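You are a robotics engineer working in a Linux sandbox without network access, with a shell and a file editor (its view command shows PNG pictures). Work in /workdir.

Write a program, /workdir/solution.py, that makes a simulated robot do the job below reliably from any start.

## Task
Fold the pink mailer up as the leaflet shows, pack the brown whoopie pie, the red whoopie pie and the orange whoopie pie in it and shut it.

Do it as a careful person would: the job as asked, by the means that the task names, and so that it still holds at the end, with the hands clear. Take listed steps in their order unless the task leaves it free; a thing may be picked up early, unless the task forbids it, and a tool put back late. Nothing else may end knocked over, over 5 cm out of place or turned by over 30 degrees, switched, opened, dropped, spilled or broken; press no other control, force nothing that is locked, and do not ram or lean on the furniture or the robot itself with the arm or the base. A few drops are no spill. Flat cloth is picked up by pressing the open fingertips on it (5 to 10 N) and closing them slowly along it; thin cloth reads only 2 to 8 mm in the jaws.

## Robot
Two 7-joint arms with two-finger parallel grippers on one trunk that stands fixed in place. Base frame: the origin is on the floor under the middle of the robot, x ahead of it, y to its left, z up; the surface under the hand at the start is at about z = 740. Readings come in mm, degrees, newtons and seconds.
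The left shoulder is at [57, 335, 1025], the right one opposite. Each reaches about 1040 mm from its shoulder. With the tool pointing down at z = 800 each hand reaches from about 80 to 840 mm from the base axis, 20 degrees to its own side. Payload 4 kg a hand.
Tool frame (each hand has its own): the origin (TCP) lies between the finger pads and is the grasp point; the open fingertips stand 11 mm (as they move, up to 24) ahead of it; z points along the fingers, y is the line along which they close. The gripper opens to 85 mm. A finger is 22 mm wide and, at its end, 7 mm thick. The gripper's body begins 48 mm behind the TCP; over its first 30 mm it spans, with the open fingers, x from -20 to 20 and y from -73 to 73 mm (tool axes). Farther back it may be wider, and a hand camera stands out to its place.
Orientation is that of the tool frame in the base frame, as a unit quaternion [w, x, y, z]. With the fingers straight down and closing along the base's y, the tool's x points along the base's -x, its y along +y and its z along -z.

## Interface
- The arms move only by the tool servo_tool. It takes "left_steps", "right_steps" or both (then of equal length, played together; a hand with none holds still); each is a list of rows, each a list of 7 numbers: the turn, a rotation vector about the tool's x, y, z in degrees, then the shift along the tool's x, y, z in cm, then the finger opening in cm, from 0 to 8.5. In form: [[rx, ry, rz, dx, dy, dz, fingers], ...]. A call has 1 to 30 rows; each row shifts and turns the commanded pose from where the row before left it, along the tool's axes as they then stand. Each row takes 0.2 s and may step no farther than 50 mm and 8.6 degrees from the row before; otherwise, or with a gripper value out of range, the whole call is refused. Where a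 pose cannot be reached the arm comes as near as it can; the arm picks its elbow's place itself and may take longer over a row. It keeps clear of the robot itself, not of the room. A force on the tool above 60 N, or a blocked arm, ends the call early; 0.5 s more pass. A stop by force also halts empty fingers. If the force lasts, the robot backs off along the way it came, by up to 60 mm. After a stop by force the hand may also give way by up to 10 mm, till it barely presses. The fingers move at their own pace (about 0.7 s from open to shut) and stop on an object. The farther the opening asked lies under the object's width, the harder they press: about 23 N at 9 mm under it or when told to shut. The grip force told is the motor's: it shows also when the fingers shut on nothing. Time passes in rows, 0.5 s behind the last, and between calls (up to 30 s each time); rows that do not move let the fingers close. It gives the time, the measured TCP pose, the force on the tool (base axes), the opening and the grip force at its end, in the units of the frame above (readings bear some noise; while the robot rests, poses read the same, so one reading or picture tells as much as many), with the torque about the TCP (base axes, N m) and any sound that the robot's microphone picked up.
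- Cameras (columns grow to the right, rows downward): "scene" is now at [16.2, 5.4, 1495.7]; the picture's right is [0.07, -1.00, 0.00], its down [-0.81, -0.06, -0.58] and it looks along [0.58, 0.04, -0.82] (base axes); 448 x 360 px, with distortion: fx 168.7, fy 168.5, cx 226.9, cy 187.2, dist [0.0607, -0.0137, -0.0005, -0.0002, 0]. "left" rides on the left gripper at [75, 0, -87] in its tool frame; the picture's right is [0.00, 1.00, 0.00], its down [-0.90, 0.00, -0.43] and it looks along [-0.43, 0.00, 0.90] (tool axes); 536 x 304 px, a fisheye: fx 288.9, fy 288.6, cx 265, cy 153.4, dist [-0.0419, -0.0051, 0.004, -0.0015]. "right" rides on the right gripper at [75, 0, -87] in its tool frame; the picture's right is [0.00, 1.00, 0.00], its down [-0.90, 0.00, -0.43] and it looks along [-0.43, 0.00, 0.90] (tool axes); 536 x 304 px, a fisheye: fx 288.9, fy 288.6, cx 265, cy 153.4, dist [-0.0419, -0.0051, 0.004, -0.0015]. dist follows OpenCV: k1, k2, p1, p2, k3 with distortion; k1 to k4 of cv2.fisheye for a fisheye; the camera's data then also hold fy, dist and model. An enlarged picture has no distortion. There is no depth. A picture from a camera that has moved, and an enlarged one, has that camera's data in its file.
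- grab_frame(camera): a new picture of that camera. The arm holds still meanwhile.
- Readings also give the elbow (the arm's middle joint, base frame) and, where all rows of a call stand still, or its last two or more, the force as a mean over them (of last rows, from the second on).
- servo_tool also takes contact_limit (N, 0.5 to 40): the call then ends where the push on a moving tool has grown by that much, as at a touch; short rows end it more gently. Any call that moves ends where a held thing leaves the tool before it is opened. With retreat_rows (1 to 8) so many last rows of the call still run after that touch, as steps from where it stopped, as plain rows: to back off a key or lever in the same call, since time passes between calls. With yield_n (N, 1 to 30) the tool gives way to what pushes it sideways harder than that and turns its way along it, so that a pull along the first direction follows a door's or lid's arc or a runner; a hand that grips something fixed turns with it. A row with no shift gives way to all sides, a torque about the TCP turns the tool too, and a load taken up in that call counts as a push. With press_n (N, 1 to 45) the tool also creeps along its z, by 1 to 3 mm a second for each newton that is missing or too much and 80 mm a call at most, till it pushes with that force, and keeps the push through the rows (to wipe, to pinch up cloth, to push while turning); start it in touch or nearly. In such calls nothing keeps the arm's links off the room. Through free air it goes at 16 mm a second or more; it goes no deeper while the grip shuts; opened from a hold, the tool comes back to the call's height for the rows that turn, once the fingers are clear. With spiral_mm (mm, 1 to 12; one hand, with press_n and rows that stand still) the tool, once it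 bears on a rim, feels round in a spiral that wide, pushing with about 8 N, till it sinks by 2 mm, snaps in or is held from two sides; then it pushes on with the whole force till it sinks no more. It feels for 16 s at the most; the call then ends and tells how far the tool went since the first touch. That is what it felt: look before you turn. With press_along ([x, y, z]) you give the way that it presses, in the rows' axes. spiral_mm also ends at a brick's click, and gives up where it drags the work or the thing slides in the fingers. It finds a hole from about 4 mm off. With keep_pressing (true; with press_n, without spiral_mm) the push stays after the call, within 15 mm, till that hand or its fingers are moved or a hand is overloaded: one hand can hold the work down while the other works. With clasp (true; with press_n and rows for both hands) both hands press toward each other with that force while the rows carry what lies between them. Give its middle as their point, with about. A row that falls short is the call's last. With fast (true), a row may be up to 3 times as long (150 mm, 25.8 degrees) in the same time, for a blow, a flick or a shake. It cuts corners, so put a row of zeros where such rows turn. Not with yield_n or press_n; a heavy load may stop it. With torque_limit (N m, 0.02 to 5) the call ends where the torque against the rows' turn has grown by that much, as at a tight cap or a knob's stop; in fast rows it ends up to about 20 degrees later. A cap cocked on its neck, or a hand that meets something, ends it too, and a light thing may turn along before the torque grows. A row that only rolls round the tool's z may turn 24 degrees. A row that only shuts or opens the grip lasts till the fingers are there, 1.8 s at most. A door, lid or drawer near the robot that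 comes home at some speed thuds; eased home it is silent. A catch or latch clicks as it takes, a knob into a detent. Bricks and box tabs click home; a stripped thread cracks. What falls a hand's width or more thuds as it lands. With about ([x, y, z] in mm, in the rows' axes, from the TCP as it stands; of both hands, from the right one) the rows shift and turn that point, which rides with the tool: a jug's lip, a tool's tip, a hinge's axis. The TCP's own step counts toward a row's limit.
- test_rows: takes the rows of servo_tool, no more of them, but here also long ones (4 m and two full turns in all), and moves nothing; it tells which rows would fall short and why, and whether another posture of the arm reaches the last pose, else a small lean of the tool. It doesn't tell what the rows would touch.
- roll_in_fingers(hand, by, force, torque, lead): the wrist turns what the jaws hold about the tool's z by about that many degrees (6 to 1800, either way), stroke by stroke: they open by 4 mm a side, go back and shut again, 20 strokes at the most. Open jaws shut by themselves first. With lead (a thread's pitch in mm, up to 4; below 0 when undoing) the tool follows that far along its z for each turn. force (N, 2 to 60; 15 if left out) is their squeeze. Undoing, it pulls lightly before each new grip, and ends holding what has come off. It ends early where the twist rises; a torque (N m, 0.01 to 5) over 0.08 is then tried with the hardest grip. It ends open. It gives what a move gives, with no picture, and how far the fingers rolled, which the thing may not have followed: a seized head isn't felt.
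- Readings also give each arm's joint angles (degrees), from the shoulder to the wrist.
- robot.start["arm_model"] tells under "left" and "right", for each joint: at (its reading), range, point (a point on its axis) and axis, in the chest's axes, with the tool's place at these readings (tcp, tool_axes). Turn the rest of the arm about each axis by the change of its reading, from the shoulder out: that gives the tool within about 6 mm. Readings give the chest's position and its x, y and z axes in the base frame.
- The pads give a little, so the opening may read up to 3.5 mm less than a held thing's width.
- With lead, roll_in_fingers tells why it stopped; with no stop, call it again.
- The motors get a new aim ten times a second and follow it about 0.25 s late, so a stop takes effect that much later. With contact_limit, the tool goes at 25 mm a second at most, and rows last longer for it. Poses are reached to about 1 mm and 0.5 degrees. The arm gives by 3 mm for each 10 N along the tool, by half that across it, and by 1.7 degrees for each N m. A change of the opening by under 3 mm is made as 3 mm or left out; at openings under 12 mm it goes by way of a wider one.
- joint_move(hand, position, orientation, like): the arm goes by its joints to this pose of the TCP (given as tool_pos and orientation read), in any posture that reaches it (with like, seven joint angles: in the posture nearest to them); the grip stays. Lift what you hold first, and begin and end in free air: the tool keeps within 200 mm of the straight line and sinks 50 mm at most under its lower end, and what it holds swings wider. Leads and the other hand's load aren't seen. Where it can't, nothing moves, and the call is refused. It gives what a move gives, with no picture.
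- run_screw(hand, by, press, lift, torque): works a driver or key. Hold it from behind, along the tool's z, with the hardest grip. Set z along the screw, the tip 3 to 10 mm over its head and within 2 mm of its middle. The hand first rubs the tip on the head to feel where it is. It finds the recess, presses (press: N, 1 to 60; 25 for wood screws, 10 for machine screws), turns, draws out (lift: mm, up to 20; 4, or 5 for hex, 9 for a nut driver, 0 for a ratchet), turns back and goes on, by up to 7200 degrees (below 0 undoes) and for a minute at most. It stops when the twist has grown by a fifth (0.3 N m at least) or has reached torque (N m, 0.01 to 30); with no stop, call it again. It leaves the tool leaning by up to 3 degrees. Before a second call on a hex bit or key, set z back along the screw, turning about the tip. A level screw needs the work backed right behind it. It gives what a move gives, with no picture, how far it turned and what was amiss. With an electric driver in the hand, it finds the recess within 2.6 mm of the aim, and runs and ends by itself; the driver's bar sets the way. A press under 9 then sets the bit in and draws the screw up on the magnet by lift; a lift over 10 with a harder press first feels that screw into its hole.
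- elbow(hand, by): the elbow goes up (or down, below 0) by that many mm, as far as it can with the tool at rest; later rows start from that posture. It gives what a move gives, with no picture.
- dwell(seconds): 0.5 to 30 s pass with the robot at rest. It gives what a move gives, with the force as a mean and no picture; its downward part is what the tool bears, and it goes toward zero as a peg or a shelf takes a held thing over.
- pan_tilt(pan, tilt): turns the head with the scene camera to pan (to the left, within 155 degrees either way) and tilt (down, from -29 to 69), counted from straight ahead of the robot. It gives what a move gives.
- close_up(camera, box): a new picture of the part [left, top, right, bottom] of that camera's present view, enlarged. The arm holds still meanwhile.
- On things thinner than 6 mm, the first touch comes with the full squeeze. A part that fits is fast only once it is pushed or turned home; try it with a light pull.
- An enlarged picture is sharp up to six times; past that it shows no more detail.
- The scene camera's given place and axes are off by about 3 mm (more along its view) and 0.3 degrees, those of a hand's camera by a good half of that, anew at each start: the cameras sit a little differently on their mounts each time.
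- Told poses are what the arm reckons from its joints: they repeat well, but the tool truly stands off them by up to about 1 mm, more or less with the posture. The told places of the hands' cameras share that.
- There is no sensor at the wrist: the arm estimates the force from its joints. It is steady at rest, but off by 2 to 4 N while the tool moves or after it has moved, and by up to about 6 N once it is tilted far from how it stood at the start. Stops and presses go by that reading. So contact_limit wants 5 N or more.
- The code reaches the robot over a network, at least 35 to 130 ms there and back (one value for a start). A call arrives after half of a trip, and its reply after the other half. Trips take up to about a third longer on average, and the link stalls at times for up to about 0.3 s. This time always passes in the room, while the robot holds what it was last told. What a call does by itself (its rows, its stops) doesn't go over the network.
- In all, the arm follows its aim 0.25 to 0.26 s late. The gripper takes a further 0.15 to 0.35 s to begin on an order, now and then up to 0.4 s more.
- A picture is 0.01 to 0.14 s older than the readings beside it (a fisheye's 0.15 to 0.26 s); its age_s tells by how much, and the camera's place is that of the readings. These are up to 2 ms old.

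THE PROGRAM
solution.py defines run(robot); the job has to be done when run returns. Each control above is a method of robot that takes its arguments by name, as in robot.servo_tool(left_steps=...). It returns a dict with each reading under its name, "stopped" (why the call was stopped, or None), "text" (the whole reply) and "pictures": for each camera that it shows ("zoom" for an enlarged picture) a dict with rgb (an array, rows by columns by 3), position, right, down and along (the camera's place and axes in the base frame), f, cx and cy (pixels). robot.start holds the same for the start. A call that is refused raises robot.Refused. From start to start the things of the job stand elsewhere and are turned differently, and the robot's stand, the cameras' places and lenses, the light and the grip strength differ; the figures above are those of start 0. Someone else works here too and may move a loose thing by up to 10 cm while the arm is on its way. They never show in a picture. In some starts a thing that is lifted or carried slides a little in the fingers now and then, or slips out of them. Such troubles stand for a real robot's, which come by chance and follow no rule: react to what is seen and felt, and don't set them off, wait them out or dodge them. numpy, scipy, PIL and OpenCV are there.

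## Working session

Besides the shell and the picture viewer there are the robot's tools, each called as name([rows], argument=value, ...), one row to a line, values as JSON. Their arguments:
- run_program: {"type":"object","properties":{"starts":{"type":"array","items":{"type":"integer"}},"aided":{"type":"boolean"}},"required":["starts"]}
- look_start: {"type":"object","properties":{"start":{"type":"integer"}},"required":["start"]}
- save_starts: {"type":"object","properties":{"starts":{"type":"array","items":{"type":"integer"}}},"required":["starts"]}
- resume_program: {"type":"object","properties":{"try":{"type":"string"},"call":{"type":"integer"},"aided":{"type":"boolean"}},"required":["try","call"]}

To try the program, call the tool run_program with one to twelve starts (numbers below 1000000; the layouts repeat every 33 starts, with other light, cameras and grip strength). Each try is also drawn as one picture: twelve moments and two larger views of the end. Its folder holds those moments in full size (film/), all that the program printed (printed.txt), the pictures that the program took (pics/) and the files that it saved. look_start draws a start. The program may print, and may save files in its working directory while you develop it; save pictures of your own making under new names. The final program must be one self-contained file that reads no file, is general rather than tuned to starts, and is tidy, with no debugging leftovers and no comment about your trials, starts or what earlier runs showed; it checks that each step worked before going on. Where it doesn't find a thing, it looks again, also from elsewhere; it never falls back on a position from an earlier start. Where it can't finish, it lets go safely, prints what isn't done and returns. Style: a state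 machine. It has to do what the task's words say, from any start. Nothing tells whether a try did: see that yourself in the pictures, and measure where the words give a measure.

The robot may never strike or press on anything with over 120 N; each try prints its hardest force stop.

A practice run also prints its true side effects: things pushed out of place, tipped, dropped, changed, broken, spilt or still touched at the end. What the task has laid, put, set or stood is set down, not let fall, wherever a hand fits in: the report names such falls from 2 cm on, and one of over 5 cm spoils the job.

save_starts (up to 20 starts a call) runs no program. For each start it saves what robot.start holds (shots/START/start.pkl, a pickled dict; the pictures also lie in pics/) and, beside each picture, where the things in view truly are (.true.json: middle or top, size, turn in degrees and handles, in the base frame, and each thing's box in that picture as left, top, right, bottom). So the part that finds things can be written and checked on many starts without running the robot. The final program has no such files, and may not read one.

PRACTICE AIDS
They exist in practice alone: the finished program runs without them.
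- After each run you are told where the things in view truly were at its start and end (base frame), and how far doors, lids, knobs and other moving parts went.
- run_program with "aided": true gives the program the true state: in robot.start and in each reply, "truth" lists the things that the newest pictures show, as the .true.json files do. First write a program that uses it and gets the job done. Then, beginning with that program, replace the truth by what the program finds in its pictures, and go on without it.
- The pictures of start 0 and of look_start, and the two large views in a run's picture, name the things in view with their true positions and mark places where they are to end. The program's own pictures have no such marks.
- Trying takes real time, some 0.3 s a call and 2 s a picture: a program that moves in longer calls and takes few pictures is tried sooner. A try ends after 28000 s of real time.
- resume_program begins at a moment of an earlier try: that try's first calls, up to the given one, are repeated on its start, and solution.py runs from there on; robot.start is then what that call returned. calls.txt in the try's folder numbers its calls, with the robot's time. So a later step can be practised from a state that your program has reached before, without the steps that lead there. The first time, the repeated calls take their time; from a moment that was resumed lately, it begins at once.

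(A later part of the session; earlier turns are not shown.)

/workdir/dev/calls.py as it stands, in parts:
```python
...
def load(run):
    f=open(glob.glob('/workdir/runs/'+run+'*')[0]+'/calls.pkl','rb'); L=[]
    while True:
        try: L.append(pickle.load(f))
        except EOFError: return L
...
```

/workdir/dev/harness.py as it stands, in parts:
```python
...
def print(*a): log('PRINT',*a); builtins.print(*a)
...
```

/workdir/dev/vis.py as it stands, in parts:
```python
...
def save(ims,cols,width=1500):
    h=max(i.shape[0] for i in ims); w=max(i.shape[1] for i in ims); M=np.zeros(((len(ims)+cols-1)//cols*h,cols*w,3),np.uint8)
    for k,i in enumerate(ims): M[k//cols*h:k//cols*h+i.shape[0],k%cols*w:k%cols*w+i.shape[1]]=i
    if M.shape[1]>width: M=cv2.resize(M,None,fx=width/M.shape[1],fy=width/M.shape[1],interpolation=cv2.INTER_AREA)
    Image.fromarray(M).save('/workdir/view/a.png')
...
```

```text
truly, parts that move: pink mailer back wall turns from 90 (shut) to 0 (open) degrees: -0 at the start, -0.4 to 158.7 on the way, 90.9 at the end; pink mailer right back ear turns from 90 (shut) to 0 (open) degrees: 0 at the start, -70.9 to 146.3 on the way, 89.4 at the end; pink mailer lid turns from 90 (shut) to 0 (open) degrees: -0 at the start, -46.3 to 90.6 on the way, 90.6 at the end; pink mailer left inner wall turns from 90 (shut) to 0 (open) degrees: -0 at the start, -0 to 109.5 on the way, 94.4 at the end; pink mailer right lid wing turns from 90 (shut) to 0 (open) degrees: 0 at the start, 0 to 156.5 on the way, 93.1 at the end; pink mailer right outer wall turns from 90 (shut) to 0 (open) degrees: -0 at the start, -0 to 90.4 on the way, 89.5 at the end; pink mailer left wall top turns from 90 (shut) to 0 (open) degrees: -0 at the start, -0 to 96.9 on the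 way, 84.8 at the end; pink mailer right wall top turns from 90 (shut) to 0 (open) degrees: -0 at the start, -0 to 99.4 on the way, 88.9 at the end
The mailer is folded up, packed and shut.

start 103: the program ran to its end; ended at 794 s after 460 calls; force stops 0; side effects: none; picture: runs/080_start103/film.png
truly, at the start (base frame, mm): pink mailer middle [575.0, -121.0, 742.0], turned -96.0 degrees; brown whoopie pie middle [496.0, 225.0, 766.0], turned -40.0 degrees; pink mailer inside top [579.0, -122.0, 743.0], turned -96.0 degrees; red whoopie pie middle [572.0, 188.0, 766.0], turned -26.0 degrees; orange whoopie pie middle [647.0, 151.0, 766.0], turned -12.0 degrees; pink mailer right front ear middle [483.0, -234.0, 742.0], turned to -0.0 degrees (shut 90.0, open 0.0); pink mailer front wall middle [495.0, -113.0, 742.0], turned to -0.0 degrees (shut 90.0, open 0.0); pink mailer right outer wall middle [561.0, -253.0, 742.0], turned to 0.0 degrees (shut 90.0, open 0.0); pink mailer right wall top middle [557.0, -285.0, 742.0], turned to -0.0 degrees (shut 90.0, open 0.0); serving board middle [572.0, 188.0, 745.0], turned -26.0 degrees; pink mailer right inner wall middle [554.0, -316.0, 742.0], turned to -0.0 degrees (shut 90.0, open 0.0); pink mailer right back ear middle [640.0, -251.0, 742.0], turned to -0.0 degrees (shut 90.0, open 0.0); pink mailer back wall middle [655.0, -130.0, 742.0], turned to -0.0 degrees (shut 90.0, open 0.0); berry cream round middle [720.0, 378.0, 750.0], turned 90.0 degrees; pink mailer left front ear middle [509.0, 9.0, 742.0], turned to -0.0 degrees (shut 90.0, open 0.0); pink mailer left outer wall middle [589.0, 11.0, 742.0], turned to 0.0 degrees (shut 90.0, open 0.0)
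truly, at the end (base frame, mm): pink mailer middle [502.0, -176.0, 741.0], turned -93.0 degrees; pink mailer inside top [506.0, -176.0, 743.0], turned -93.0 degrees; pink mailer right wall top middle [497.0, -276.0, 799.0], turned to 93.6 degrees (shut 90.0, open 0.0); pink mailer right outer wall middle [496.0, -279.0, 771.0], turned to 89.5 degrees (shut 90.0, open 0.0); pink mailer right lid wing middle [498.0, -266.0, 776.0], turned to 93.8 degrees (shut 90.0, open 0.0); pink mailer right inner wall middle [497.0, -272.0, 771.0], turned to 85.7 degrees (shut 90.0, open 0.0); pink mailer lid middle [502.0, -176.0, 797.0], turned to 91.5 degrees (shut 90.0, open 0.0); pink mailer front wall middle [450.0, -173.0, 770.0], turned to 89.5 degrees (shut 90.0, open 0.0); pink mailer tuck flap middle [453.0, -174.0, 770.0], turned to 88.0 degrees (shut 90.0, open 0.0); pink mailer back wall middle [552.0, -178.0, 771.0], turned to 90.9 degrees (shut 90.0, open 0.0); serving board middle [572.0, 188.0, 745.0], turned -26.0 degrees; pink mailer left wall top middle [506.0, -76.0, 800.0], turned to 83.0 degrees (shut 90.0, open 0.0); pink mailer left lid wing middle [507.0, -85.0, 776.0], turned to 92.9 degrees (shut 90.0, open 0.0); pink mailer left front ear middle [477.0, -74.0, 769.0], turned to 89.4 degrees (shut 90.0, open 0.0)
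truly, parts that move: pink mailer right front ear turns from 90 (shut) to 0 (open) degrees: -0 at the start, -65.2 to 148.5 on the way, 89.4 at the end; pink mailer front wall turns from 90 (shut) to 0 (open) degrees: -0 at the start, -2.4 to 156.9 on the way, 89.5 at the end; pink mailer right outer wall turns from 90 (shut) to 0 (open) degrees: 0 at the start, 0 to 90.4 on the way, 89.5 at the end; pink mailer right wall top turns from 90 (shut) to 0 (open) degrees: -0 at the start, -0 to 99.4 on the way, 93.6 at the end; pink mailer right inner wall turns from 90 (shut) to 0 (open) degrees: -0 at the start, -0 to 109.1 on the way, 85.7 at the end; pink mailer right back ear turns from 90 (shut) to 0 (open) degrees: -0 at the start, -72.6 to 146.1 on the way, 89.5 at the end; pink mailer back wall turns from 90 (shut) to 0 (open) degrees: -0 at the start, -0.4 to 159.3 on the way, 90.9 at the end; pink mailer left front ear turns from 90 (shut) to 0 (open) degrees: -0 at the start, -65.2 to 148.3 on the way, 89.4 at the end
The mailer is folded up, packed and shut.

start 104: the program ran to its end; ended at 846 s after 479 calls; force stops 0; side effects: orange whoopie pie was let fall 2 cm into its place; picture: runs/080_start104/film.png
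truly, at the start (base frame, mm): pink mailer middle [632.0, -124.0, 742.0], turned 175.0 degrees; brown whoopie pie middle [661.0, 219.0, 766.0], turned -132.0 degrees; pink mailer inside top [631.0, -128.0, 743.0], turned 175.0 degrees; red whoopie pie middle [621.0, 145.0, 766.0], turned -118.0 degrees; orange whoopie pie middle [581.0, 71.0, 766.0], turned -104.0 degrees; pink mailer right back ear middle [503.0, -193.0, 742.0], turned to -0.0 degrees (shut 90.0, open 0.0); pink mailer right lid wing middle [506.0, -274.0, 742.0], turned to 0.0 degrees (shut 90.0, open 0.0); pink mailer right outer wall middle [500.0, -113.0, 742.0], turned to -0.0 degrees (shut 90.0, open 0.0); pink mailer right wall top middle [467.0, -111.0, 742.0], turned to -0.0 degrees (shut 90.0, open 0.0); pink mailer right inner wall middle [436.0, -108.0, 742.0], turned to -0.0 degrees (shut 90.0, open 0.0); pink mailer back wall middle [625.0, -205.0, 742.0], turned to -0.0 degrees (shut 90.0, open 0.0); pink mailer lid middle [619.0, -283.0, 742.0], turned to -0.0 degrees (shut 90.0, open 0.0); serving board middle [621.0, 145.0, 745.0], turned -118.0 degrees; pink mailer tuck flap middle [612.0, -358.0, 742.0], turned to 0.0 degrees (shut 90.0, open 0.0); pink mailer right front ear middle [516.0, -35.0, 742.0], turned to -0.0 degrees (shut 90.0, open 0.0); pink mailer front wall middle [638.0, -44.0, 742.0], turned to -0.0 degrees (shut 90.0, open 0.0)
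truly, at the end (base frame, mm): pink mailer middle [529.0, -208.0, 741.0], turned -95.0 degrees; pink mailer inside top [533.0, -208.0, 743.0], turned -95.0 degrees; pink mailer right wall top middle [520.0, -308.0, 800.0], turned to 88.9 degrees (shut 90.0, open 0.0); pink mailer right front ear middle [491.0, -305.0, 769.0], turned to 89.4 degrees (shut 90.0, open 0.0); pink mailer right outer wall middle [519.0, -311.0, 771.0], turned to 89.5 degrees (shut 90.0, open 0.0); pink mailer right lid wing middle [522.0, -298.0, 776.0], turned to 93.8 degrees (shut 90.0, open 0.0); pink mailer right inner wall middle [520.0, -304.0, 771.0], turned to 90.4 degrees (shut 90.0, open 0.0); pink mailer front wall middle [477.0, -203.0, 770.0], turned to 89.5 degrees (shut 90.0, open 0.0); pink mailer lid middle [529.0, -208.0, 797.0], turned to 91.5 degrees (shut 90.0, open 0.0); pink mailer tuck flap middle [480.0, -203.0, 770.0], turned to 88.0 degrees (shut 90.0, open 0.0); pink mailer back wall middle [579.0, -212.0, 771.0], turned to 90.9 degrees (shut 90.0, open 0.0); pink mailer left wall top middle [538.0, -108.0, 800.0], turned to 86.6 degrees (shut 90.0, open 0.0); pink mailer left lid wing middle [538.0, -118.0, 776.0], turned to 93.7 degrees (shut 90.0, open 0.0); pink mailer left front ear middle [509.0, -105.0, 769.0], turned to 89.4 degrees (shut 90.0, open 0.0); pink mailer left inner wall middle [537.0, -112.0, 772.0], turned to 92.6 degrees (shut 90.0, open 0.0); pink mailer left outer wall middle [538.0, -105.0, 771.0], turned to 89.5 degrees (shut 90.0, open 0.0)
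truly, parts that move: pink mailer right back ear turns from 90 (shut) to 0 (open) degrees: -0 at the start, -70.7 to 146.8 on the way, 89.4 at the end; pink mailer right lid wing turns from 90 (shut) to 0 (open) degrees: 0 at the start, 0 to 158 on the way, 93.8 at the end; pink mailer right outer wall turns from 90 (shut) to 0 (open) degrees: -0 at the start, -0 to 90.4 on the way, 89.5 at the end; pink mailer right wall top turns from 90 (shut) to 0 (open) degrees: -0 at the start, -0 to 99.4 on the way, 88.9 at the end; pink mailer right inner wall turns from 90 (shut) to 0 (open) degrees: -0 at the start, -0 to 109.7 on the way, 90.4 at the end; pink mailer back wall turns from 90 (shut) to 0 (open) degrees: -0 at the start, -0.4 to 158.6 on the way, 90.9 at the end; pink mailer lid turns from 90 (shut) to 0 (open) degrees: -0 at the start, -47.6 to 91.5 on the way, 91.5 at the end; pink mailer tuck flap turns from 90 (shut) to 0 (open) degrees: 0 at the start, 0 to 115.2 on the way, 88 at the end
The mailer is folded up, packed and shut.

start 105: the program ran to its end; ended at 918 s after 519 calls; force stops 0; side effects: none; picture: runs/080_start105/film.png
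truly, at the start (base frame, mm): pink mailer middle [507.0, -260.0, 742.0], turned 113.0 degrees; brown whoopie pie middle [700.0, 186.0, 766.0], turned -130.0 degrees; pink mailer inside top [504.0, -261.0, 743.0], turned 113.0 degrees; red whoopie pie middle [663.0, 111.0, 766.0], turned -116.0 degrees; orange whoopie pie middle [626.0, 35.0, 766.0], turned -102.0 degrees; pink mailer back wall middle [433.0, -292.0, 742.0], turned to -0.1 degrees (shut 90.0, open 0.0); pink mailer lid middle [361.0, -323.0, 742.0], turned to -0.1 degrees (shut 90.0, open 0.0); pink mailer front wall middle [581.0, -228.0, 742.0], turned to -0.0 degrees (shut 90.0, open 0.0); pink mailer right back ear middle [386.0, -179.0, 742.0], turned to -0.0 degrees (shut 90.0, open 0.0); pink mailer left back ear middle [484.0, -404.0, 742.0], turned to 0.0 degrees (shut 90.0, open 0.0); pink mailer right outer wall middle [455.0, -138.0, 742.0], turned to 0.0 degrees (shut 90.0, open 0.0); pink mailer left outer wall middle [560.0, -381.0, 742.0], turned to -0.1 degrees (shut 90.0, open 0.0); pink mailer right lid wing middle [316.0, -220.0, 742.0], turned to -0.0 degrees (shut 90.0, open 0.0); pink mailer left lid wing middle [406.0, -427.0, 742.0], turned to -0.0 degrees (shut 90.0, open 0.0); pink mailer right wall top middle [442.0, -109.0, 742.0], turned to -0.0 degrees (shut 90.0, open 0.0); pink mailer left wall top middle [573.0, -411.0, 742.0], turned to -0.0 degrees (shut 90.0, open 0.0)
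truly, at the end (base frame, mm): pink mailer middle [507.0, -250.0, 741.0], turned -89.0 degrees; pink mailer inside top [511.0, -250.0, 743.0], turned -89.0 degrees; pink mailer right wall top middle [508.0, -350.0, 799.0], turned to 90.9 degrees (shut 90.0, open 0.0); pink mailer right lid wing middle [509.0, -340.0, 776.0], turned to 94.0 degrees (shut 90.0, open 0.0); pink mailer right outer wall middle [508.0, -353.0, 771.0], turned to 89.5 degrees (shut 90.0, open 0.0); pink mailer right inner wall middle [508.0, -346.0, 771.0], turned to 88.4 degrees (shut 90.0, open 0.0); pink mailer front wall middle [455.0, -250.0, 770.0], turned to 89.3 degrees (shut 90.0, open 0.0); pink mailer lid middle [507.0, -250.0, 797.0], turned to 91.5 degrees (shut 90.0, open 0.0); pink mailer tuck flap middle [458.0, -250.0, 769.0], turned to 88.0 degrees (shut 90.0, open 0.0); pink mailer back wall middle [558.0, -249.0, 771.0], turned to 91.1 degrees (shut 90.0, open 0.0); pink mailer left wall top middle [506.0, -150.0, 800.0], turned to 84.7 degrees (shut 90.0, open 0.0); pink mailer left front ear middle [476.0, -150.0, 769.0], turned to 89.4 degrees (shut 90.0, open 0.0); pink mailer left lid wing middle [507.0, -159.0, 776.0], turned to 93.2 degrees (shut 90.0, open 0.0); pink mailer left inner wall middle [506.0, -153.0, 772.0], turned to 94.6 degrees (shut 90.0, open 0.0); pink mailer left outer wall middle [506.0, -146.0, 771.0], turned to 89.5 degrees (shut 90.0, open 0.0); vanilla cream round middle [671.0, 412.0, 750.0], turned 90.0 degrees
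truly, parts that move: pink mailer back wall turns from 90 (shut) to 0 (open) degrees: -0.1 at the start, -0.1 to 159 on the way, 91.1 at the end; pink mailer lid turns from 90 (shut) to 0 (open) degrees: -0.1 at the start, -47.9 to 91.5 on the way, 91.5 at the end; pink mailer front wall turns from 90 (shut) to 0 (open) degrees: -0 at the start, -2.2 to 157.8 on the way, 89.3 at the end; pink mailer right back ear turns from 90 (shut) to 0 (open) degrees: -0 at the start, -71.8 to 146.2 on the way, 89.4 at the end; pink mailer left back ear turns from 90 (shut) to 0 (open) degrees: 0 at the start, -71.8 to 147.5 on the way, 89.4 at the end; pink mailer right outer wall turns from 90 (shut) to 0 (open) degrees: 0 at the start, 0 to 90.4 on the way, 89.5 at the end; pink mailer left outer wall turns from 90 (shut) to 0 (open) degrees: -0.1 at the start, -0.1 to 90.4 on the way, 89.5 at the end; pink mailer right lid wing turns from 90 (shut) to 0 (open) degrees: -0 at the start, -0 to 158 on the way, 94 at the end
Could not crease the flap: a pose is out of reach
The mailer is folded up, packed and shut.

start 106: the program ran to its end; ended at 821 s after 484 calls; force stops 0; side effects: none; picture: runs/080_start106/film.png
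truly, at the start (base frame, mm): pink mailer middle [498.0, -91.0, 742.0], turned -53.0 degrees; brown whoopie pie middle [430.0, 139.0, 769.0], turned 6.0 degrees; pink mailer inside top [501.0, -89.0, 743.0], turned -53.0 degrees; red whoopie pie middle [509.0, 168.0, 768.0], turned 21.0 degrees; orange whoopie pie middle [587.0, 197.0, 767.0], turned 35.0 degrees; pink mailer right front ear middle [508.0, -236.0, 742.0], turned to -0.0 degrees (shut 90.0, open 0.0); pink mailer right outer wall middle [577.0, -197.0, 742.0], turned to 0.0 degrees (shut 90.0, open 0.0); pink mailer front wall middle [434.0, -139.0, 742.0], turned to -0.0 degrees (shut 90.0, open 0.0); pink mailer right wall top middle [597.0, -223.0, 742.0], turned to -0.0 degrees (shut 90.0, open 0.0); pink mailer right inner wall middle [615.0, -248.0, 742.0], turned to -0.0 degrees (shut 90.0, open 0.0); serving board middle [509.0, 168.0, 747.0], turned 21.0 degrees; pink mailer right back ear middle [635.0, -142.0, 742.0], turned to -0.0 degrees (shut 90.0, open 0.0); pink mailer back wall middle [563.0, -43.0, 742.0], turned to 0.1 degrees (shut 90.0, open 0.0); pink mailer left lid wing middle [559.0, 95.0, 742.0], turned to 0.0 degrees (shut 90.0, open 0.0); pink mailer left front ear middle [362.0, -40.0, 742.0], turned to -0.0 degrees (shut 90.0, open 0.0); pink mailer right lid wing middle [694.0, -86.0, 742.0], turned to 0.0 degrees (shut 90.0, open 0.0)
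truly, at the end (base frame, mm): pink mailer middle [511.0, -171.0, 741.0], turned -95.0 degrees; pink mailer inside top [515.0, -172.0, 743.0], turned -95.0 degrees; pink mailer right wall top middle [502.0, -271.0, 799.0], turned to 94.4 degrees (shut 90.0, open 0.0); pink mailer right front ear middle [473.0, -268.0, 769.0], turned to 89.4 degrees (shut 90.0, open 0.0); pink mailer right outer wall middle [502.0, -274.0, 771.0], turned to 89.5 degrees (shut 90.0, open 0.0); pink mailer right lid wing middle [504.0, -262.0, 776.0], turned to 93.3 degrees (shut 90.0, open 0.0); pink mailer right inner wall middle [502.0, -267.0, 771.0], turned to 84.9 degrees (shut 90.0, open 0.0); pink mailer lid middle [512.0, -171.0, 797.0], turned to 91.5 degrees (shut 90.0, open 0.0); pink mailer front wall middle [460.0, -166.0, 770.0], turned to 89.5 degrees (shut 90.0, open 0.0); pink mailer tuck flap middle [463.0, -167.0, 770.0], turned to 88.0 degrees (shut 90.0, open 0.0); serving board middle [512.0, 164.0, 745.0], turned 23.0 degrees; pink mailer back wall middle [562.0, -176.0, 771.0], turned to 90.9 degrees (shut 90.0, open 0.0); berry cream round middle [671.0, 378.0, 750.0], turned 90.0 degrees; vanilla cream round middle [672.0, 462.0, 750.0], turned 90.0 degrees; pink mailer left wall top middle [520.0, -71.0, 800.0], turned to 89.6 degrees (shut 90.0, open 0.0)
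truly, parts that move: pink mailer right front ear turns from 90 (shut) to 0 (open) degrees: -0 at the start, -67 to 148.1 on the way, 89.4 at the end; pink mailer right outer wall turns from 90 (shut) to 0 (open) degrees: 0 at the start, 0 to 90.4 on the way, 89.5 at the end; pink mailer front wall turns from 90 (shut) to 0 (open) degrees: -0 at the start, -2.6 to 157.5 on the way, 89.5 at the end; pink mailer right wall top turns from 90 (shut) to 0 (open) degrees: -0 at the start, -0 to 99.1 on the way, 94.4 at the end; pink mailer right inner wall turns from 90 (shut) to 0 (open) degrees: -0 at the start, -0 to 98.9 on the way, 84.9 at the end; pink mailer right back ear turns from 90 (shut) to 0 (open) degrees: -0 at the start, -71.6 to 145.1 on the way, 89.5 at the end; pink mailer back wall turns from 90 (shut) to 0 (open) degrees: 0.1 at the start, -0.4 to 158.9 on the way, 90.9 at the end; pink mailer left lid wing turns from 90 (shut) to 0 (open) degrees: 0 at the start, 0 to 157 on the way, 93.4 at the end
The mailer is folded up, packed and shut.

start 107: the program ran to its end; ended at 828 s after 457 calls; force stops 0; side effects: none; picture: runs/080_start107/film.png
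truly, at the start (base frame, mm): pink mailer middle [595.0, -217.0, 741.0], turned -58.0 degrees; brown whoopie pie middle [543.0, 159.0, 766.0], turned -11.0 degrees; pink mailer inside top [598.0, -215.0, 743.0], turned -58.0 degrees; red whoopie pie middle [626.0, 165.0, 766.0], turned 3.0 degrees; orange whoopie pie middle [710.0, 170.0, 766.0], turned 17.0 degrees; pink mailer front wall middle [527.0, -260.0, 741.0], turned to 0.0 degrees (shut 90.0, open 0.0); pink mailer right front ear middle [593.0, -363.0, 741.0], turned to -0.0 degrees (shut 90.0, open 0.0); serving board middle [626.0, 165.0, 745.0], turned 3.0 degrees; pink mailer right outer wall middle [665.0, -329.0, 741.0], turned to -0.0 degrees (shut 90.0, open 0.0); pink mailer right wall top middle [683.0, -357.0, 741.0], turned to -0.0 degrees (shut 90.0, open 0.0); berry cream round middle [720.0, 328.0, 750.0], turned 90.0 degrees; pink mailer right inner wall middle [699.0, -383.0, 741.0], turned to -0.0 degrees (shut 90.0, open 0.0); pink mailer left front ear middle [463.0, -156.0, 741.0], turned to -0.0 degrees (shut 90.0, open 0.0); pink mailer back wall middle [663.0, -174.0, 741.0], turned to -0.0 degrees (shut 90.0, open 0.0); pink mailer right back ear middle [727.0, -279.0, 741.0], turned to 0.0 degrees (shut 90.0, open 0.0); pink mailer left outer wall middle [524.0, -105.0, 741.0], turned to -0.0 degrees (shut 90.0, open 0.0)
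truly, at the end (base frame, mm): pink mailer middle [504.0, -176.0, 741.0], turned -93.0 degrees; pink mailer inside top [508.0, -176.0, 743.0], turned -93.0 degrees; pink mailer right wall top middle [499.0, -276.0, 800.0], turned to 87.6 degrees (shut 90.0, open 0.0); pink mailer right outer wall middle [498.0, -279.0, 771.0], turned to 89.5 degrees (shut 90.0, open 0.0); pink mailer right lid wing middle [500.0, -266.0, 776.0], turned to 94.0 degrees (shut 90.0, open 0.0); pink mailer right inner wall middle [499.0, -272.0, 772.0], turned to 91.7 degrees (shut 90.0, open 0.0); pink mailer lid middle [504.0, -176.0, 797.0], turned to 91.5 degrees (shut 90.0, open 0.0); pink mailer front wall middle [452.0, -173.0, 770.0], turned to 89.5 degrees (shut 90.0, open 0.0); pink mailer tuck flap middle [455.0, -173.0, 770.0], turned to 88.0 degrees (shut 90.0, open 0.0); pink mailer back wall middle [555.0, -179.0, 771.0], turned to 90.9 degrees (shut 90.0, open 0.0); pink mailer left wall top middle [509.0, -76.0, 800.0], turned to 85.7 degrees (shut 90.0, open 0.0); pink mailer left lid wing middle [510.0, -85.0, 776.0], turned to 93.3 degrees (shut 90.0, open 0.0); pink mailer left front ear middle [480.0, -74.0, 769.0], turned to 89.4 degrees (shut 90.0, open 0.0)
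truly, parts that move: pink mailer front wall turns from 90 (shut) to 0 (open) degrees: 0 at the start, -2.5 to 157.9 on the way, 89.5 at the end; pink mailer right front ear turns from 90 (shut) to 0 (open) degrees: -0 at the start, -68.5 to 149.1 on the way, 89.4 at the end; pink mailer right outer wall turns from 90 (shut) to 0 (open) degrees: -0 at the start, -0 to 90.4 on the way, 89.5 at the end; pink mailer right wall top turns from 90 (shut) to 0 (open) degrees: -0 at the start, -0 to 99.4 on the way, 87.6 at the end; pink mailer right inner wall turns from 90 (shut) to 0 (open) degrees: -0 at the start, -0 to 109.4 on the way, 91.7 at the end; pink mailer left front ear turns from 90 (shut) to 0 (open) degrees: -0 at the start, -68.5 to 146.5 on the way, 89.4 at the end; pink mailer back wall turns from 90 (shut) to 0 (open) degrees: -0 at the start, -0.3 to 159.5 on the way, 90.9 at the end; pink mailer right back ear turns from 90 (shut) to 0 (open) degrees: 0 at the start, -73.3 to 147.4 on the way, 89.4 at the end
The mailer is folded up, packed and shut.

start 108: the program ran to its end; ended at 772 s after 441 calls; force stops 0; side effects: none; picture: runs/080_start108/film.png
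truly, at the start (base frame, mm): pink mailer middle [566.0, -262.0, 742.0], turned -91.0 degrees; brown whoopie pie middle [705.0, 147.0, 766.0], turned 134.0 degrees; pink mailer inside top [570.0, -262.0, 743.0], turned -91.0 degrees; red whoopie pie middle [634.0, 192.0, 766.0], turned 148.0 degrees; orange whoopie pie middle [563.0, 237.0, 766.0], turned 162.0 degrees; pink mailer front wall middle [485.0, -260.0, 742.0], turned to -0.0 degrees (shut 90.0, open 0.0); pink mailer right outer wall middle [563.0, -394.0, 742.0], turned to -0.0 degrees (shut 90.0, open 0.0); pink mailer right front ear middle [484.0, -383.0, 742.0], turned to -0.0 degrees (shut 90.0, open 0.0); pink mailer back wall middle [646.0, -263.0, 742.0], turned to -0.0 degrees (shut 90.0, open 0.0); pink mailer right wall top middle [563.0, -426.0, 742.0], turned to -0.0 degrees (shut 90.0, open 0.0); pink mailer right back ear middle [643.0, -385.0, 742.0], turned to -0.0 degrees (shut 90.0, open 0.0); pink mailer right inner wall middle [562.0, -458.0, 742.0], turned to -0.0 degrees (shut 90.0, open 0.0); pink mailer left front ear middle [489.0, -138.0, 742.0], turned to -0.0 degrees (shut 90.0, open 0.0); pink mailer left outer wall middle [568.0, -129.0, 742.0], turned to -0.0 degrees (shut 90.0, open 0.0); pink mailer lid middle [725.0, -265.0, 742.0], turned to -0.0 degrees (shut 90.0, open 0.0); pink mailer right lid wing middle [723.0, -378.0, 742.0], turned to 0.0 degrees (shut 90.0, open 0.0)
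truly, at the end (base frame, mm): pink mailer middle [500.0, -177.0, 741.0], turned -94.0 degrees; pink mailer inside top [504.0, -177.0, 743.0], turned -94.0 degrees; pink mailer right wall top middle [494.0, -277.0, 799.0], turned to 94.5 degrees (shut 90.0, open 0.0); pink mailer right outer wall middle [493.0, -280.0, 771.0], turned to 89.5 degrees (shut 90.0, open 0.0); pink mailer right lid wing middle [495.0, -269.0, 777.0], turned to 90.6 degrees (shut 90.0, open 0.0); pink mailer right inner wall middle [494.0, -273.0, 771.0], turned to 84.8 degrees (shut 90.0, open 0.0); pink mailer lid middle [501.0, -177.0, 798.0], turned to 91.0 degrees (shut 90.0, open 0.0); pink mailer front wall middle [449.0, -174.0, 770.0], turned to 89.6 degrees (shut 90.0, open 0.0); pink mailer tuck flap middle [452.0, -174.0, 771.0], turned to 88.5 degrees (shut 90.0, open 0.0); pink mailer back wall middle [551.0, -180.0, 771.0], turned to 90.9 degrees (shut 90.0, open 0.0); pink mailer left wall top middle [507.0, -77.0, 800.0], turned to 83.9 degrees (shut 90.0, open 0.0); pink mailer left lid wing middle [507.0, -86.0, 777.0], turned to 93.1 degrees (shut 90.0, open 0.0); pink mailer left front ear middle [478.0, -75.0, 769.0], turned to 89.4 degrees (shut 90.0, open 0.0)
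truly, parts that move: pink mailer front wall turns from 90 (shut) to 0 (open) degrees: -0 at the start, -2.5 to 157.8 on the way, 89.6 at the end; pink mailer right outer wall turns from 90 (shut) to 0 (open) degrees: -0 at the start, -0 to 90.4 on the way, 89.5 at the end; pink mailer right front ear turns from 90 (shut) to 0 (open) degrees: -0 at the start, -67.9 to 148.7 on the way, 89.4 at the end; pink mailer back wall turns from 90 (shut) to 0 (open) degrees: -0 at the start, -0.4 to 159.3 on the way, 90.9 at the end; pink mailer right wall top turns from 90 (shut) to 0 (open) degrees: -0 at the start, -0 to 99.5 on the way, 94.5 at the end; pink mailer right back ear turns from 90 (shut) to 0 (open) degrees: -0 at the start, -72.6 to 146.1 on the way, 89.5 at the end; pink mailer right inner wall turns from 90 (shut) to 0 (open) degrees: -0 at the start, -0 to 99.7 on the way, 84.8 at the end; pink mailer left front ear turns from 90 (shut) to 0 (open) degrees: -0 at the start, -67.9 to 147.2 on the way, 89.4 at the end
The mailer is folded up, packed and shut.

start 109: the program ran to its end; ended at 824 s after 477 calls; force stops 0; side effects: none; picture: runs/080_start109/film.png
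truly, at the start (base frame, mm): pink mailer middle [545.0, -296.0, 742.0], turned 141.0 degrees; brown whoopie pie middle [482.0, 45.0, 766.0], turned 5.0 degrees; pink mailer inside top [543.0, -299.0, 743.0], turned 141.0 degrees; red whoopie pie middle [561.0, 73.0, 766.0], turned 19.0 degrees; orange whoopie pie middle [641.0, 100.0, 766.0], turned 33.0 degrees; pink mailer right outer wall middle [442.0, -214.0, 742.0], turned to -0.0 degrees (shut 90.0, open 0.0); pink mailer right back ear middle [400.0, -282.0, 742.0], turned to -0.0 degrees (shut 90.0, open 0.0); pink mailer back wall middle [495.0, -359.0, 742.0], turned to -0.0 degrees (shut 90.0, open 0.0); pink mailer right wall top middle [416.0, -194.0, 742.0], turned to -0.0 degrees (shut 90.0, open 0.0); pink mailer right front ear middle [499.0, -158.0, 742.0], turned to -0.0 degrees (shut 90.0, open 0.0); pink mailer right inner wall middle [392.0, -174.0, 742.0], turned to -0.0 degrees (shut 90.0, open 0.0); pink mailer front wall middle [595.0, -233.0, 742.0], turned to -0.0 degrees (shut 90.0, open 0.0); pink mailer right lid wing middle [357.0, -351.0, 742.0], turned to -0.0 degrees (shut 90.0, open 0.0); pink mailer lid middle [446.0, -421.0, 742.0], turned to -0.0 degrees (shut 90.0, open 0.0); serving board middle [561.0, 73.0, 745.0], turned 19.0 degrees; pink mailer left back ear middle [592.0, -434.0, 742.0], turned to 0.0 degrees (shut 90.0, open 0.0)
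truly, at the end (base frame, mm): pink mailer middle [505.0, -231.0, 741.0], turned -93.0 degrees; pink mailer inside top [509.0, -232.0, 743.0], turned -93.0 degrees; pink mailer right wall top middle [500.0, -332.0, 800.0], turned to 87.1 degrees (shut 90.0, open 0.0); pink mailer right lid wing middle [502.0, -322.0, 777.0], turned to 93.6 degrees (shut 90.0, open 0.0); pink mailer right outer wall middle [500.0, -335.0, 771.0], turned to 89.5 degrees (shut 90.0, open 0.0); pink mailer right inner wall middle [500.0, -328.0, 772.0], turned to 92.2 degrees (shut 90.0, open 0.0); pink mailer lid middle [505.0, -231.0, 798.0], turned to 91.1 degrees (shut 90.0, open 0.0); pink mailer front wall middle [453.0, -229.0, 770.0], turned to 89.5 degrees (shut 90.0, open 0.0); pink mailer tuck flap middle [456.0, -229.0, 770.0], turned to 88.5 degrees (shut 90.0, open 0.0); pink mailer back wall middle [556.0, -234.0, 771.0], turned to 90.9 degrees (shut 90.0, open 0.0); pink mailer left wall top middle [509.0, -131.0, 800.0], turned to 84.9 degrees (shut 90.0, open 0.0); pink mailer left lid wing middle [510.0, -141.0, 777.0], turned to 93.0 degrees (shut 90.0, open 0.0); pink mailer left front ear middle [480.0, -130.0, 769.0], turned to 89.4 degrees (shut 90.0, open 0.0); pink mailer left inner wall middle [509.0, -135.0, 772.0], turned to 94.4 degrees (shut 90.0, open 0.0); pink mailer left outer wall middle [510.0, -128.0, 771.0], turned to 89.5 degrees (shut 90.0, open 0.0); vanilla cream round middle [671.0, 412.0, 750.0], turned 90.0 degrees
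truly, parts that move: pink mailer right outer wall turns from 90 (shut) to 0 (open) degrees: -0 at the start, -0 to 90.4 on the way, 89.5 at the end; pink mailer right back ear turns from 90 (shut) to 0 (open) degrees: -0 at the start, -71.8 to 147 on the way, 89.4 at the end; pink mailer back wall turns from 90 (shut) to 0 (open) degrees: -0 at the start, -0.2 to 159 on the way, 90.9 at the end; pink mailer right wall top turns from 90 (shut) to 0 (open) degrees: -0 at the start, -0 to 99.4 on the way, 87.1 at the end; pink mailer right front ear turns from 90 (shut) to 0 (open) degrees: -0 at the start, -70.3 to 149.7 on the way, 89.4 at the end; pink mailer right inner wall turns from 90 (shut) to 0 (open) degrees: -0 at the start, -0 to 100.7 on the way, 92.2 at the end; pink mailer front wall turns from 90 (shut) to 0 (open) degrees: -0 at the start, -2.5 to 158.5 on the way, 89.5 at the end; pink mailer right lid wing turns from 90 (shut) to 0 (open) degrees: -0 at the start, -0 to 158 on the way, 93.6 at the end
The mailer is folded up, packed and shut.
```

```bash
cd /workdir; for s in 104; do sed -n '/pack the brown/,/wing in/p' runs/080_start$s/log.txt | cut -c1-170; done; echo; sed -n '/crease the flap/,$p' runs/080_start101/log.txt | cut -c1-170; echo; sed -n '/crease the flap/,$p' runs/080_start105/log.txt | cut -c1-330
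```

```text
313 t575 == pack the brown pie
   323 t584 home_in_on_pie ['brown'] [658.4 220.1 783.9] 
   325 t587 lift_pie []  w 47.5 grip 2.9
   332 packed_pies [array([-29. ,  20.7])] truth []
   338 t604 look 539 -206 -92.7 mv 1  
338 t604 == pack the red pie
   344 t611 home_in_on_pie ['red'] [618.6 147.  784.8] 
   346 t615 lift_pie []  w 47.9 grip 2.8
   353 packed_pies [array([26.1, 20.2]), array([-59. ,  20.3])] truth []
   359 t633 look 539 -206 -92.7 mv 0  
359 t633 == pack the orange pie
   365 t640 home_in_on_pie ['orange'] [578.8  72.5 783.9] 
   367 t642 lift_pie []  w 47.9 grip 2.8
   call 370 servo_tool ['stopped in row 5 (left hand): the held thing left the tool; the commanded pose is now the measured one']
   375 packed_pies [array([57.3, 16.7]), array([-59. ,  20.3]), array([-2.6, -8.1])] truth []
   378 t654 look 539 -206 -92.7 mv 0  
378 t654 == turn the left wing in

402 t715 == crease the flap
   405 t715 look 516 -283 -94.2 mv 0  lid -25
   416 t741 look 517 -284 -94.2 mv 1  lid -23 flap 66
416 t741 == lower the lid
   424 t755 look 512 -279 -93.9 mv 7  lid -24
   436 t782 look 512 -280 -96.0 mv 7  lid 46 flap 73
436 t782 == tuck the flap in
   444 t793 look 511 -280 -96.1 mv 0  lid 46 flap 72
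   453 t808 look 512 -279 -96.0 mv 1  lid 49 flap 74
PRINT Could not tuck the flap in: the crease of the lid panel rests at 49 degrees
   461 t826 withdraw []  
461 t826 == tuck the flap in
   464 t826 look 514 -281 -96.2 mv 2  lid 48 flap 71
   472 t834 look 513 -280 -96.0 mv 1  lid 48 flap 70
   481 t851 look 513 -279 -96.3 mv 2  lid 70 flap 104
481 t851 == press the lid shut
   489 t873 look 514 -280 -96.5 mv 2  lid 91 flap 89
PRINT The mailer is folded up, packed and shut.

437 t766 == crease the flap
   440 t766 look 515 -251 -88.8 mv 0  lid -24
   call 441 servo_tool ['right hand out of reach, approached as far as the arm can: row 2 (row 2: joint 6 at its end (1 is at the shoulder); short by 4.0 mm and 0.0 degrees)']
PRINT Could not crease the flap: a pose is out of reach
   call 442 servo_tool ['right hand out of reach, approached as far as the arm can: row 1 (row 1: joint 6 at its end (1 is at the shoulder); short by 4.0 mm and 1.0 degrees)']
   449 t785 withdraw []  
449 t785 == crease the flap
   452 t785 look 515 -251 -89.0 mv 0  lid -24 flap 1
   461 t796 look 515 -251 -89.0 mv 0  lid -24
   472 t822 look 517 -252 -88.5 mv 4  lid -20 flap 66
472 t822 == lower the lid
   480 t836 look 511 -249 -87.6 mv 9  lid -21
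   492 t864 look 509 -250 -89.9 mv 8  lid 47 flap 74
492 t864 == tuck the flap in
   500 t875 look 509 -251 -89.8 mv 1  lid 47 flap 75
   509 t891 look 510 -250 -88.9 mv 4  lid 61 flap 112
509 t891 == press the lid shut
   517 t913 look 509 -250 -89.0 mv 2  lid 88 flap 89
PRINT The mailer is folded up, packed and shut.
```

View /workdir/runs/080_start104/film.png

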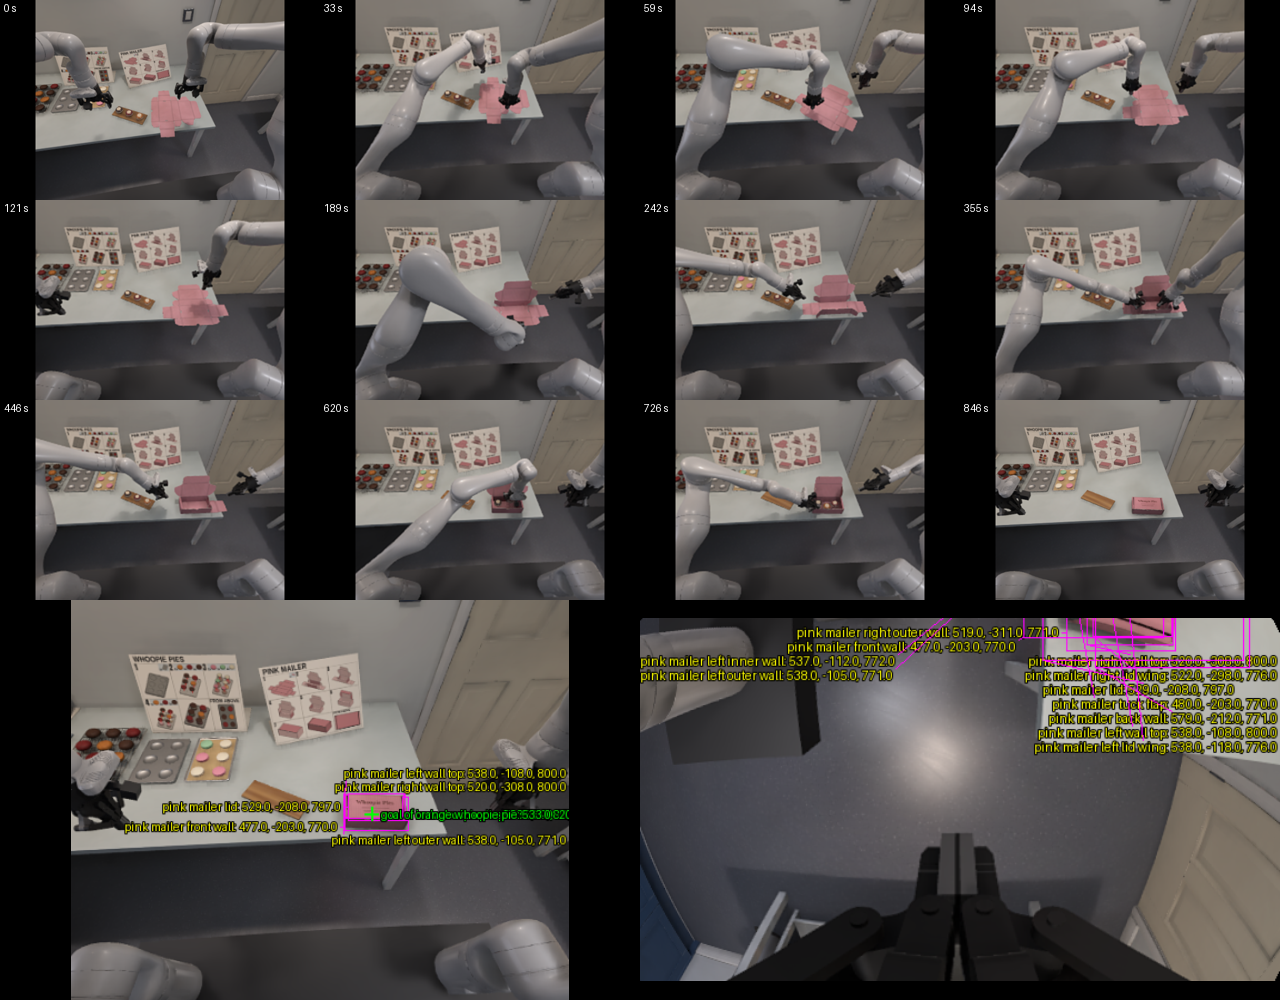

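```bash
cd /workdir && cat dev/calls.py; python3 - <<'E'
import sys,re; sys.path.insert(0,'dev')
from calls import load
import numpy as np
np.set_printoptions(precision=1,suppress=True,linewidth=200)
C={c[0]:c for c in load('080_start104')}
for n in range(366,375):
    if n in C:
        c=C[n]; print(n,c[1],len(c[2].get('left_steps',[])),np.array(c[3]['left'][1]),np.array(c[3]['left'][3]),c[3]['left'][4],c[4], re.findall(r'left_grip_force: [\d.]+',c[5]))
C={c[0]:c for c in load('080_start101')}
for n in list(range(444,451))+list(range(472,479)):
    if n in C:
        c=C[n]; print(n,c[1],len(c[2].get('left_steps',[])),np.array(c[3]['left'][1]),np.array(c[3]['left'][3]),np.array(c[3]['right'][1]),np.array(c[3]['right'][3]),c[4])
E
ls runs/080_start101/pics | tail -30 | tr '\n' ' '
```

```text
import pickle,sys,glob,numpy as np
def load(run):
    f=open(glob.glob('/workdir/runs/'+run+'*')[0]+'/calls.pkl','rb'); L=[]
    while True:
        try: L.append(pickle.load(f))
        except EOFError: return L
if __name__=='__main__':
    np.set_printoptions(precision=0,suppress=True,linewidth=200)
    a,b=int(sys.argv[2]),int(sys.argv[3])
    for n,name,k,R,st,tx in load(sys.argv[1]):
        if a<=n<=b: print(n,name[:5],*['%s j%s p%s f%s'%(h[0],np.array(R[h][0]),np.array(R[h][1]),np.array(R[h][3])) for h in R if h[0] in sys.argv[4]],(st or '')[:30])
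366 servo_tool 6 [574.8  72.5 777.3] [-1.5 -1.7  1.6] 47.9 None ['left_grip_force: 2.2']
367 servo_tool 2 [574.6  73.1 789.4] [-1.6 -2.8  0.5] 47.9 None ['left_grip_force: 2.8']
369 servo_tool 17 [ 528.  -206.3  811.5] [-0.1 -0.3  0.8] 47.2 None ['left_grip_force: 2.9']
370 servo_tool 6 [ 528.4 -205.7  780.9] [-2.6 -4.1  4. ] 49.5 stopped in row 5 (left hand): the held thing left the tool; the commanded pose is now the measured one ['left_grip_force: 2.8']
371 servo_tool 2 [ 528.5 -205.6  773.7] [-2.6 -2.8  4.8] 47.5 None ['left_grip_force: 4.1']
372 servo_tool 4 [ 527.4 -205.5  770.2] [-1.8 -2.9  1.8] 56.4 None ['left_grip_force: 0.1']
373 servo_tool 4 [ 521.7 -204.9  809.3] [-0.8 -1.8  1.5] 56.4 None ['left_grip_force: 0.1']
374 servo_tool 3 [ 529.1 -204.9  858.4] [ 0.3 -1.8  0.9] 0.0 None ['left_grip_force: 19.4']
445 servo_tool 7 [ 465.  -274.6  898.7] [-1.2  2.9  0.1] [ 612.9 -290.9  901.1] [ 1.4  0.4 -0.2] None
446 servo_tool 0 [ 465.1 -274.2  899. ] [-1.   2.8  0. ] [ 589.7 -288.6  801.1] [1.1 1.3 0.7] None
447 servo_tool 0 [ 465.1 -274.2  898.8] [-1.1  2.9 -0.2] [ 577.2 -287.5  800.4] [ 0.4 -0.1  0.1] None
448 servo_tool 25 [ 445.5 -274.6  825.6] [-5.6  4.7  1.8] [ 578.2 -288.   800.9] [ 3.8 -0.2 -0.7] None
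449 servo_tool 8 [ 418.8 -270.3  827.3] [-1.4  4.1 -1. ] [ 577.4 -287.7  800.9] [0.8 0.2 0.3] None
450 servo_tool 8 [ 398.2 -117.1  895.9] [ 0.6  0.2 -1.2] [ 613.5 -291.3  881.2] [ 1.  -0.2 -0.9] None
473 servo_tool 7 [ 466.1 -275.1  898.4] [-0.8  1.2 -0.6] [ 614.8 -291.   900.1] [1.2 1.  0.7] None
474 servo_tool 0 [ 466.9 -274.7  898.5] [-0.4  0.7 -0.5] [ 591.2 -288.4  801.2] [1.5 0.5 0.1] None
475 servo_tool 0 [ 466.9 -274.7  898.4] [-0.5  0.8 -0.5] [ 579.1 -287.1  801.8] [ 1.2  0.6 -1. ] None
476 servo_tool 25 [ 448.2 -273.6  823.5] [-5.   3.6  1.8] [ 580.  -287.5  801.9] [ 4.5 -0.1 -0.8] None
477 servo_tool 9 [ 419.5 -270.8  825. ] [-0.9  3.2  0.2] [ 579.1 -287.1  801.6] [ 1.6  0.6 -0.1] None
478 servo_tool 8 [ 399.5 -118.6  893.6] [-1.4  0.9 -1.2] [ 614.9 -290.4  880.5] [ 1.   1.8 -0.4] None
500_zoom.json 500_zoom.png 501_left.json 501_left.png 502_right.json 502_right.png 512_zoom.json 512_zoom.png 513_left.json 513_left.png 514_right.json 514_right.png 520_zoom.json 520_zoom.png 521_left.json 521_left.png 522_right.json 522_right.png 529_zoom.json 529_zoom.png 530_left.json 530_left.png 531_right.json 531_right.png 538_zoom.json 538_zoom.png 539_left.json 539_left.png 540_right.json 540_right.png 
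```

```bash
cd /workdir && for d in runs/0{68,69,73,74,80}_*; do echo -n "${d#runs/} "; awk '/== lower the lid/{f=1} /== press the lid/{f=0} f&&/look/{a[n++]=$0} END{for(i=2;i<n;i++){s=a[i]; sub(/.*look /,"",s); split(s,w," "); sub(/.*lid /,"",s); printf "| %s %s ", w[3], substr(s,1,22)}; print ""}' $d/log.txt; done | cut -c1-170
```

```text
068_start37 | -95.4 50/48 flap 66/68 Rt 86 | -95.6 69/69 flap 106/104 Rt  
068_start39 | -94.3 47/48 flap 69/68 Li 90 | -94.3 69/69 flap 105/104 Rt  
068_start48 
068_start54 | -93.2 46/48 flap 69/67 Rt 81 | -93.1 70/71 flap 105/103 Rt  
068_start61 | -93.7 48/48 flap 68/67 Rt 79 | -93.4 69/70 flap 109/104 Rt  
068_start91 | -93.9 46/48 flap 70/67 Lt 84 | -93.8 68/69 flap 108/104 Lt  
069_start66 | -93.7 46/48 flap 67/67 Rt 83 | -94.2 69/69 flap 108/104 Rt  
069_start67 | -90.6 47/48 flap 70/67 Lt 92 | -90.5 71/71 flap 107/103 Lt  
069_start69 | -94.9 48/49 flap 72/68 Rt 86 | -94.7 67/70 flap 106/104 Rt  
069_start74 | -93.8 50/48 flap 73/67 Lt 83 | -93.9 69/71 flap 109/103 Lt  
069_start75 | -93.0 46/48 flap 70/67 Lt 89 | -92.9 69/70 flap 109/103 Lt  
069_start77 | -93.1 46/48 flap 69/67 Lt 79 | -92.8 69/70 flap 108/103 Lt  
069_start78 | -93.2 47/48 flap 71/67 Li 90 | -92.8 72/72 flap 104/103 Rt  
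069_start81 | -92.0 51/48 flap 67/67 Li 90 | -92.1 70/69 flap 100/104 Li  
073_start73 | -96.5 50/48 flap 66/67 | -96.3 68/69 flap 109/104 
073_start80 | -92.5 46/48 flap 69/67 Rt 86 | -92.4 68/69 flap 108/104 Rt  
073_start82 | -95.6 47/48 flap 70/67 Rt 80 | -95.5 69/70 flap 108/103 Rt  
073_start83 | -94.2 46/48 flap 68/67 Li 90 | -94.1 69/70 flap 106/103 Rt  
073_start85 | -92.0 46/47 flap 68/67 Rt 79 | -91.9 68/69 flap 109/104 Rt  
073_start86 | -93.2 47/48 flap 69/67 Rt 86 | -93.0 68/68 flap 106/104 Rt  
073_start88 | -95.7 50/48 flap 67/67 | -96.3 68/68 flap 102/104 
073_start89 | -93.4 46/48 flap 68/67 Li 90 | -93.2 69/70 flap 107/103 Rt  
074_start90 | -96.9 47/48 flap 69/67 Lt 81 | -96.9 69/70 flap 108/103 Lt  
074_start92 | -91.7 46/48 flap 70/67 | -91.2 72/72 flap 108/103 Rt  
074_start93 | -91.3 47/48 flap 69/68 | -90.9 70/71 flap 107/103 Rt  
074_start95 | -94.0 48/49 flap 69/67 Rt 82 | -93.9 70/69 flap 102/104 Rt  
074_start96 | -89.4 46/48 flap 71/68 | -88.9 68/70 flap 107/104 Rt  
074_start97 | -89.4 46/48 flap 71/67 Lt 90 | -88.8 71/71 flap 111/103 Lt  
074_start98 | -94.0 47/48 flap 70/68 Li 90 | -94.2 47/48 flap 74/68 Li 90 | -94.2 48/48 flap 68/68 Rt 81 | -94.2 47/48 flap 70/68 Li 90 | -94.3 70/71 flap 111/103 Rt  
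080_start100 | -92.2 47 flap 68 | -92.5 68 flap 105 
080_start101 | -96.1 46 flap 72 | -96.0 49 flap 74 | -96.2 48 flap 71 | -96.0 48 flap 70 | -96.3 70 flap 104 
080_start102 | -93.1 47 flap 67 | -93.2 69 flap 103 
080_start103 | -92.9 46 flap 68 | -92.4 68 flap 107 
080_start104 | -95.2 49 flap 69 | -95.1 69 flap 106 
080_start105 | -89.8 47 flap 75 | -88.9 61 flap 112 
080_start106 | -95.2 47 flap 68 | -95.4 67 flap 107 
080_start107 | -93.2 46 flap 71 | -93.2 69 flap 109 
080_start108 | -93.8 47 flap 68 | -93.7 68 flap 109 
080_start109 | -92.7 47 flap 68 | -92.4 69 flap 101 
```

```bash
cd /workdir && python3 -c "
from PIL import Image
o=Image.new('RGB',(1100,720))
for i,n in enumerate(['500_zoom','512_zoom','529_zoom','501_left']):
    im=Image.open('runs/080_start101/pics/%s.png'%n); im.thumbnail((550,360)); o.paste(im,((i%2)*550,(i//2)*360))
o.save('view/a.png')"; ls runs/080_start101/pics | wc -l; ls runs/080_start101/pics | grep zoom.png | tail -8 | tr '\n' ' '
```

```text
358
470_zoom.png 483_zoom.png 491_zoom.png 500_zoom.png 512_zoom.png 520_zoom.png 529_zoom.png 538_zoom.png 
```

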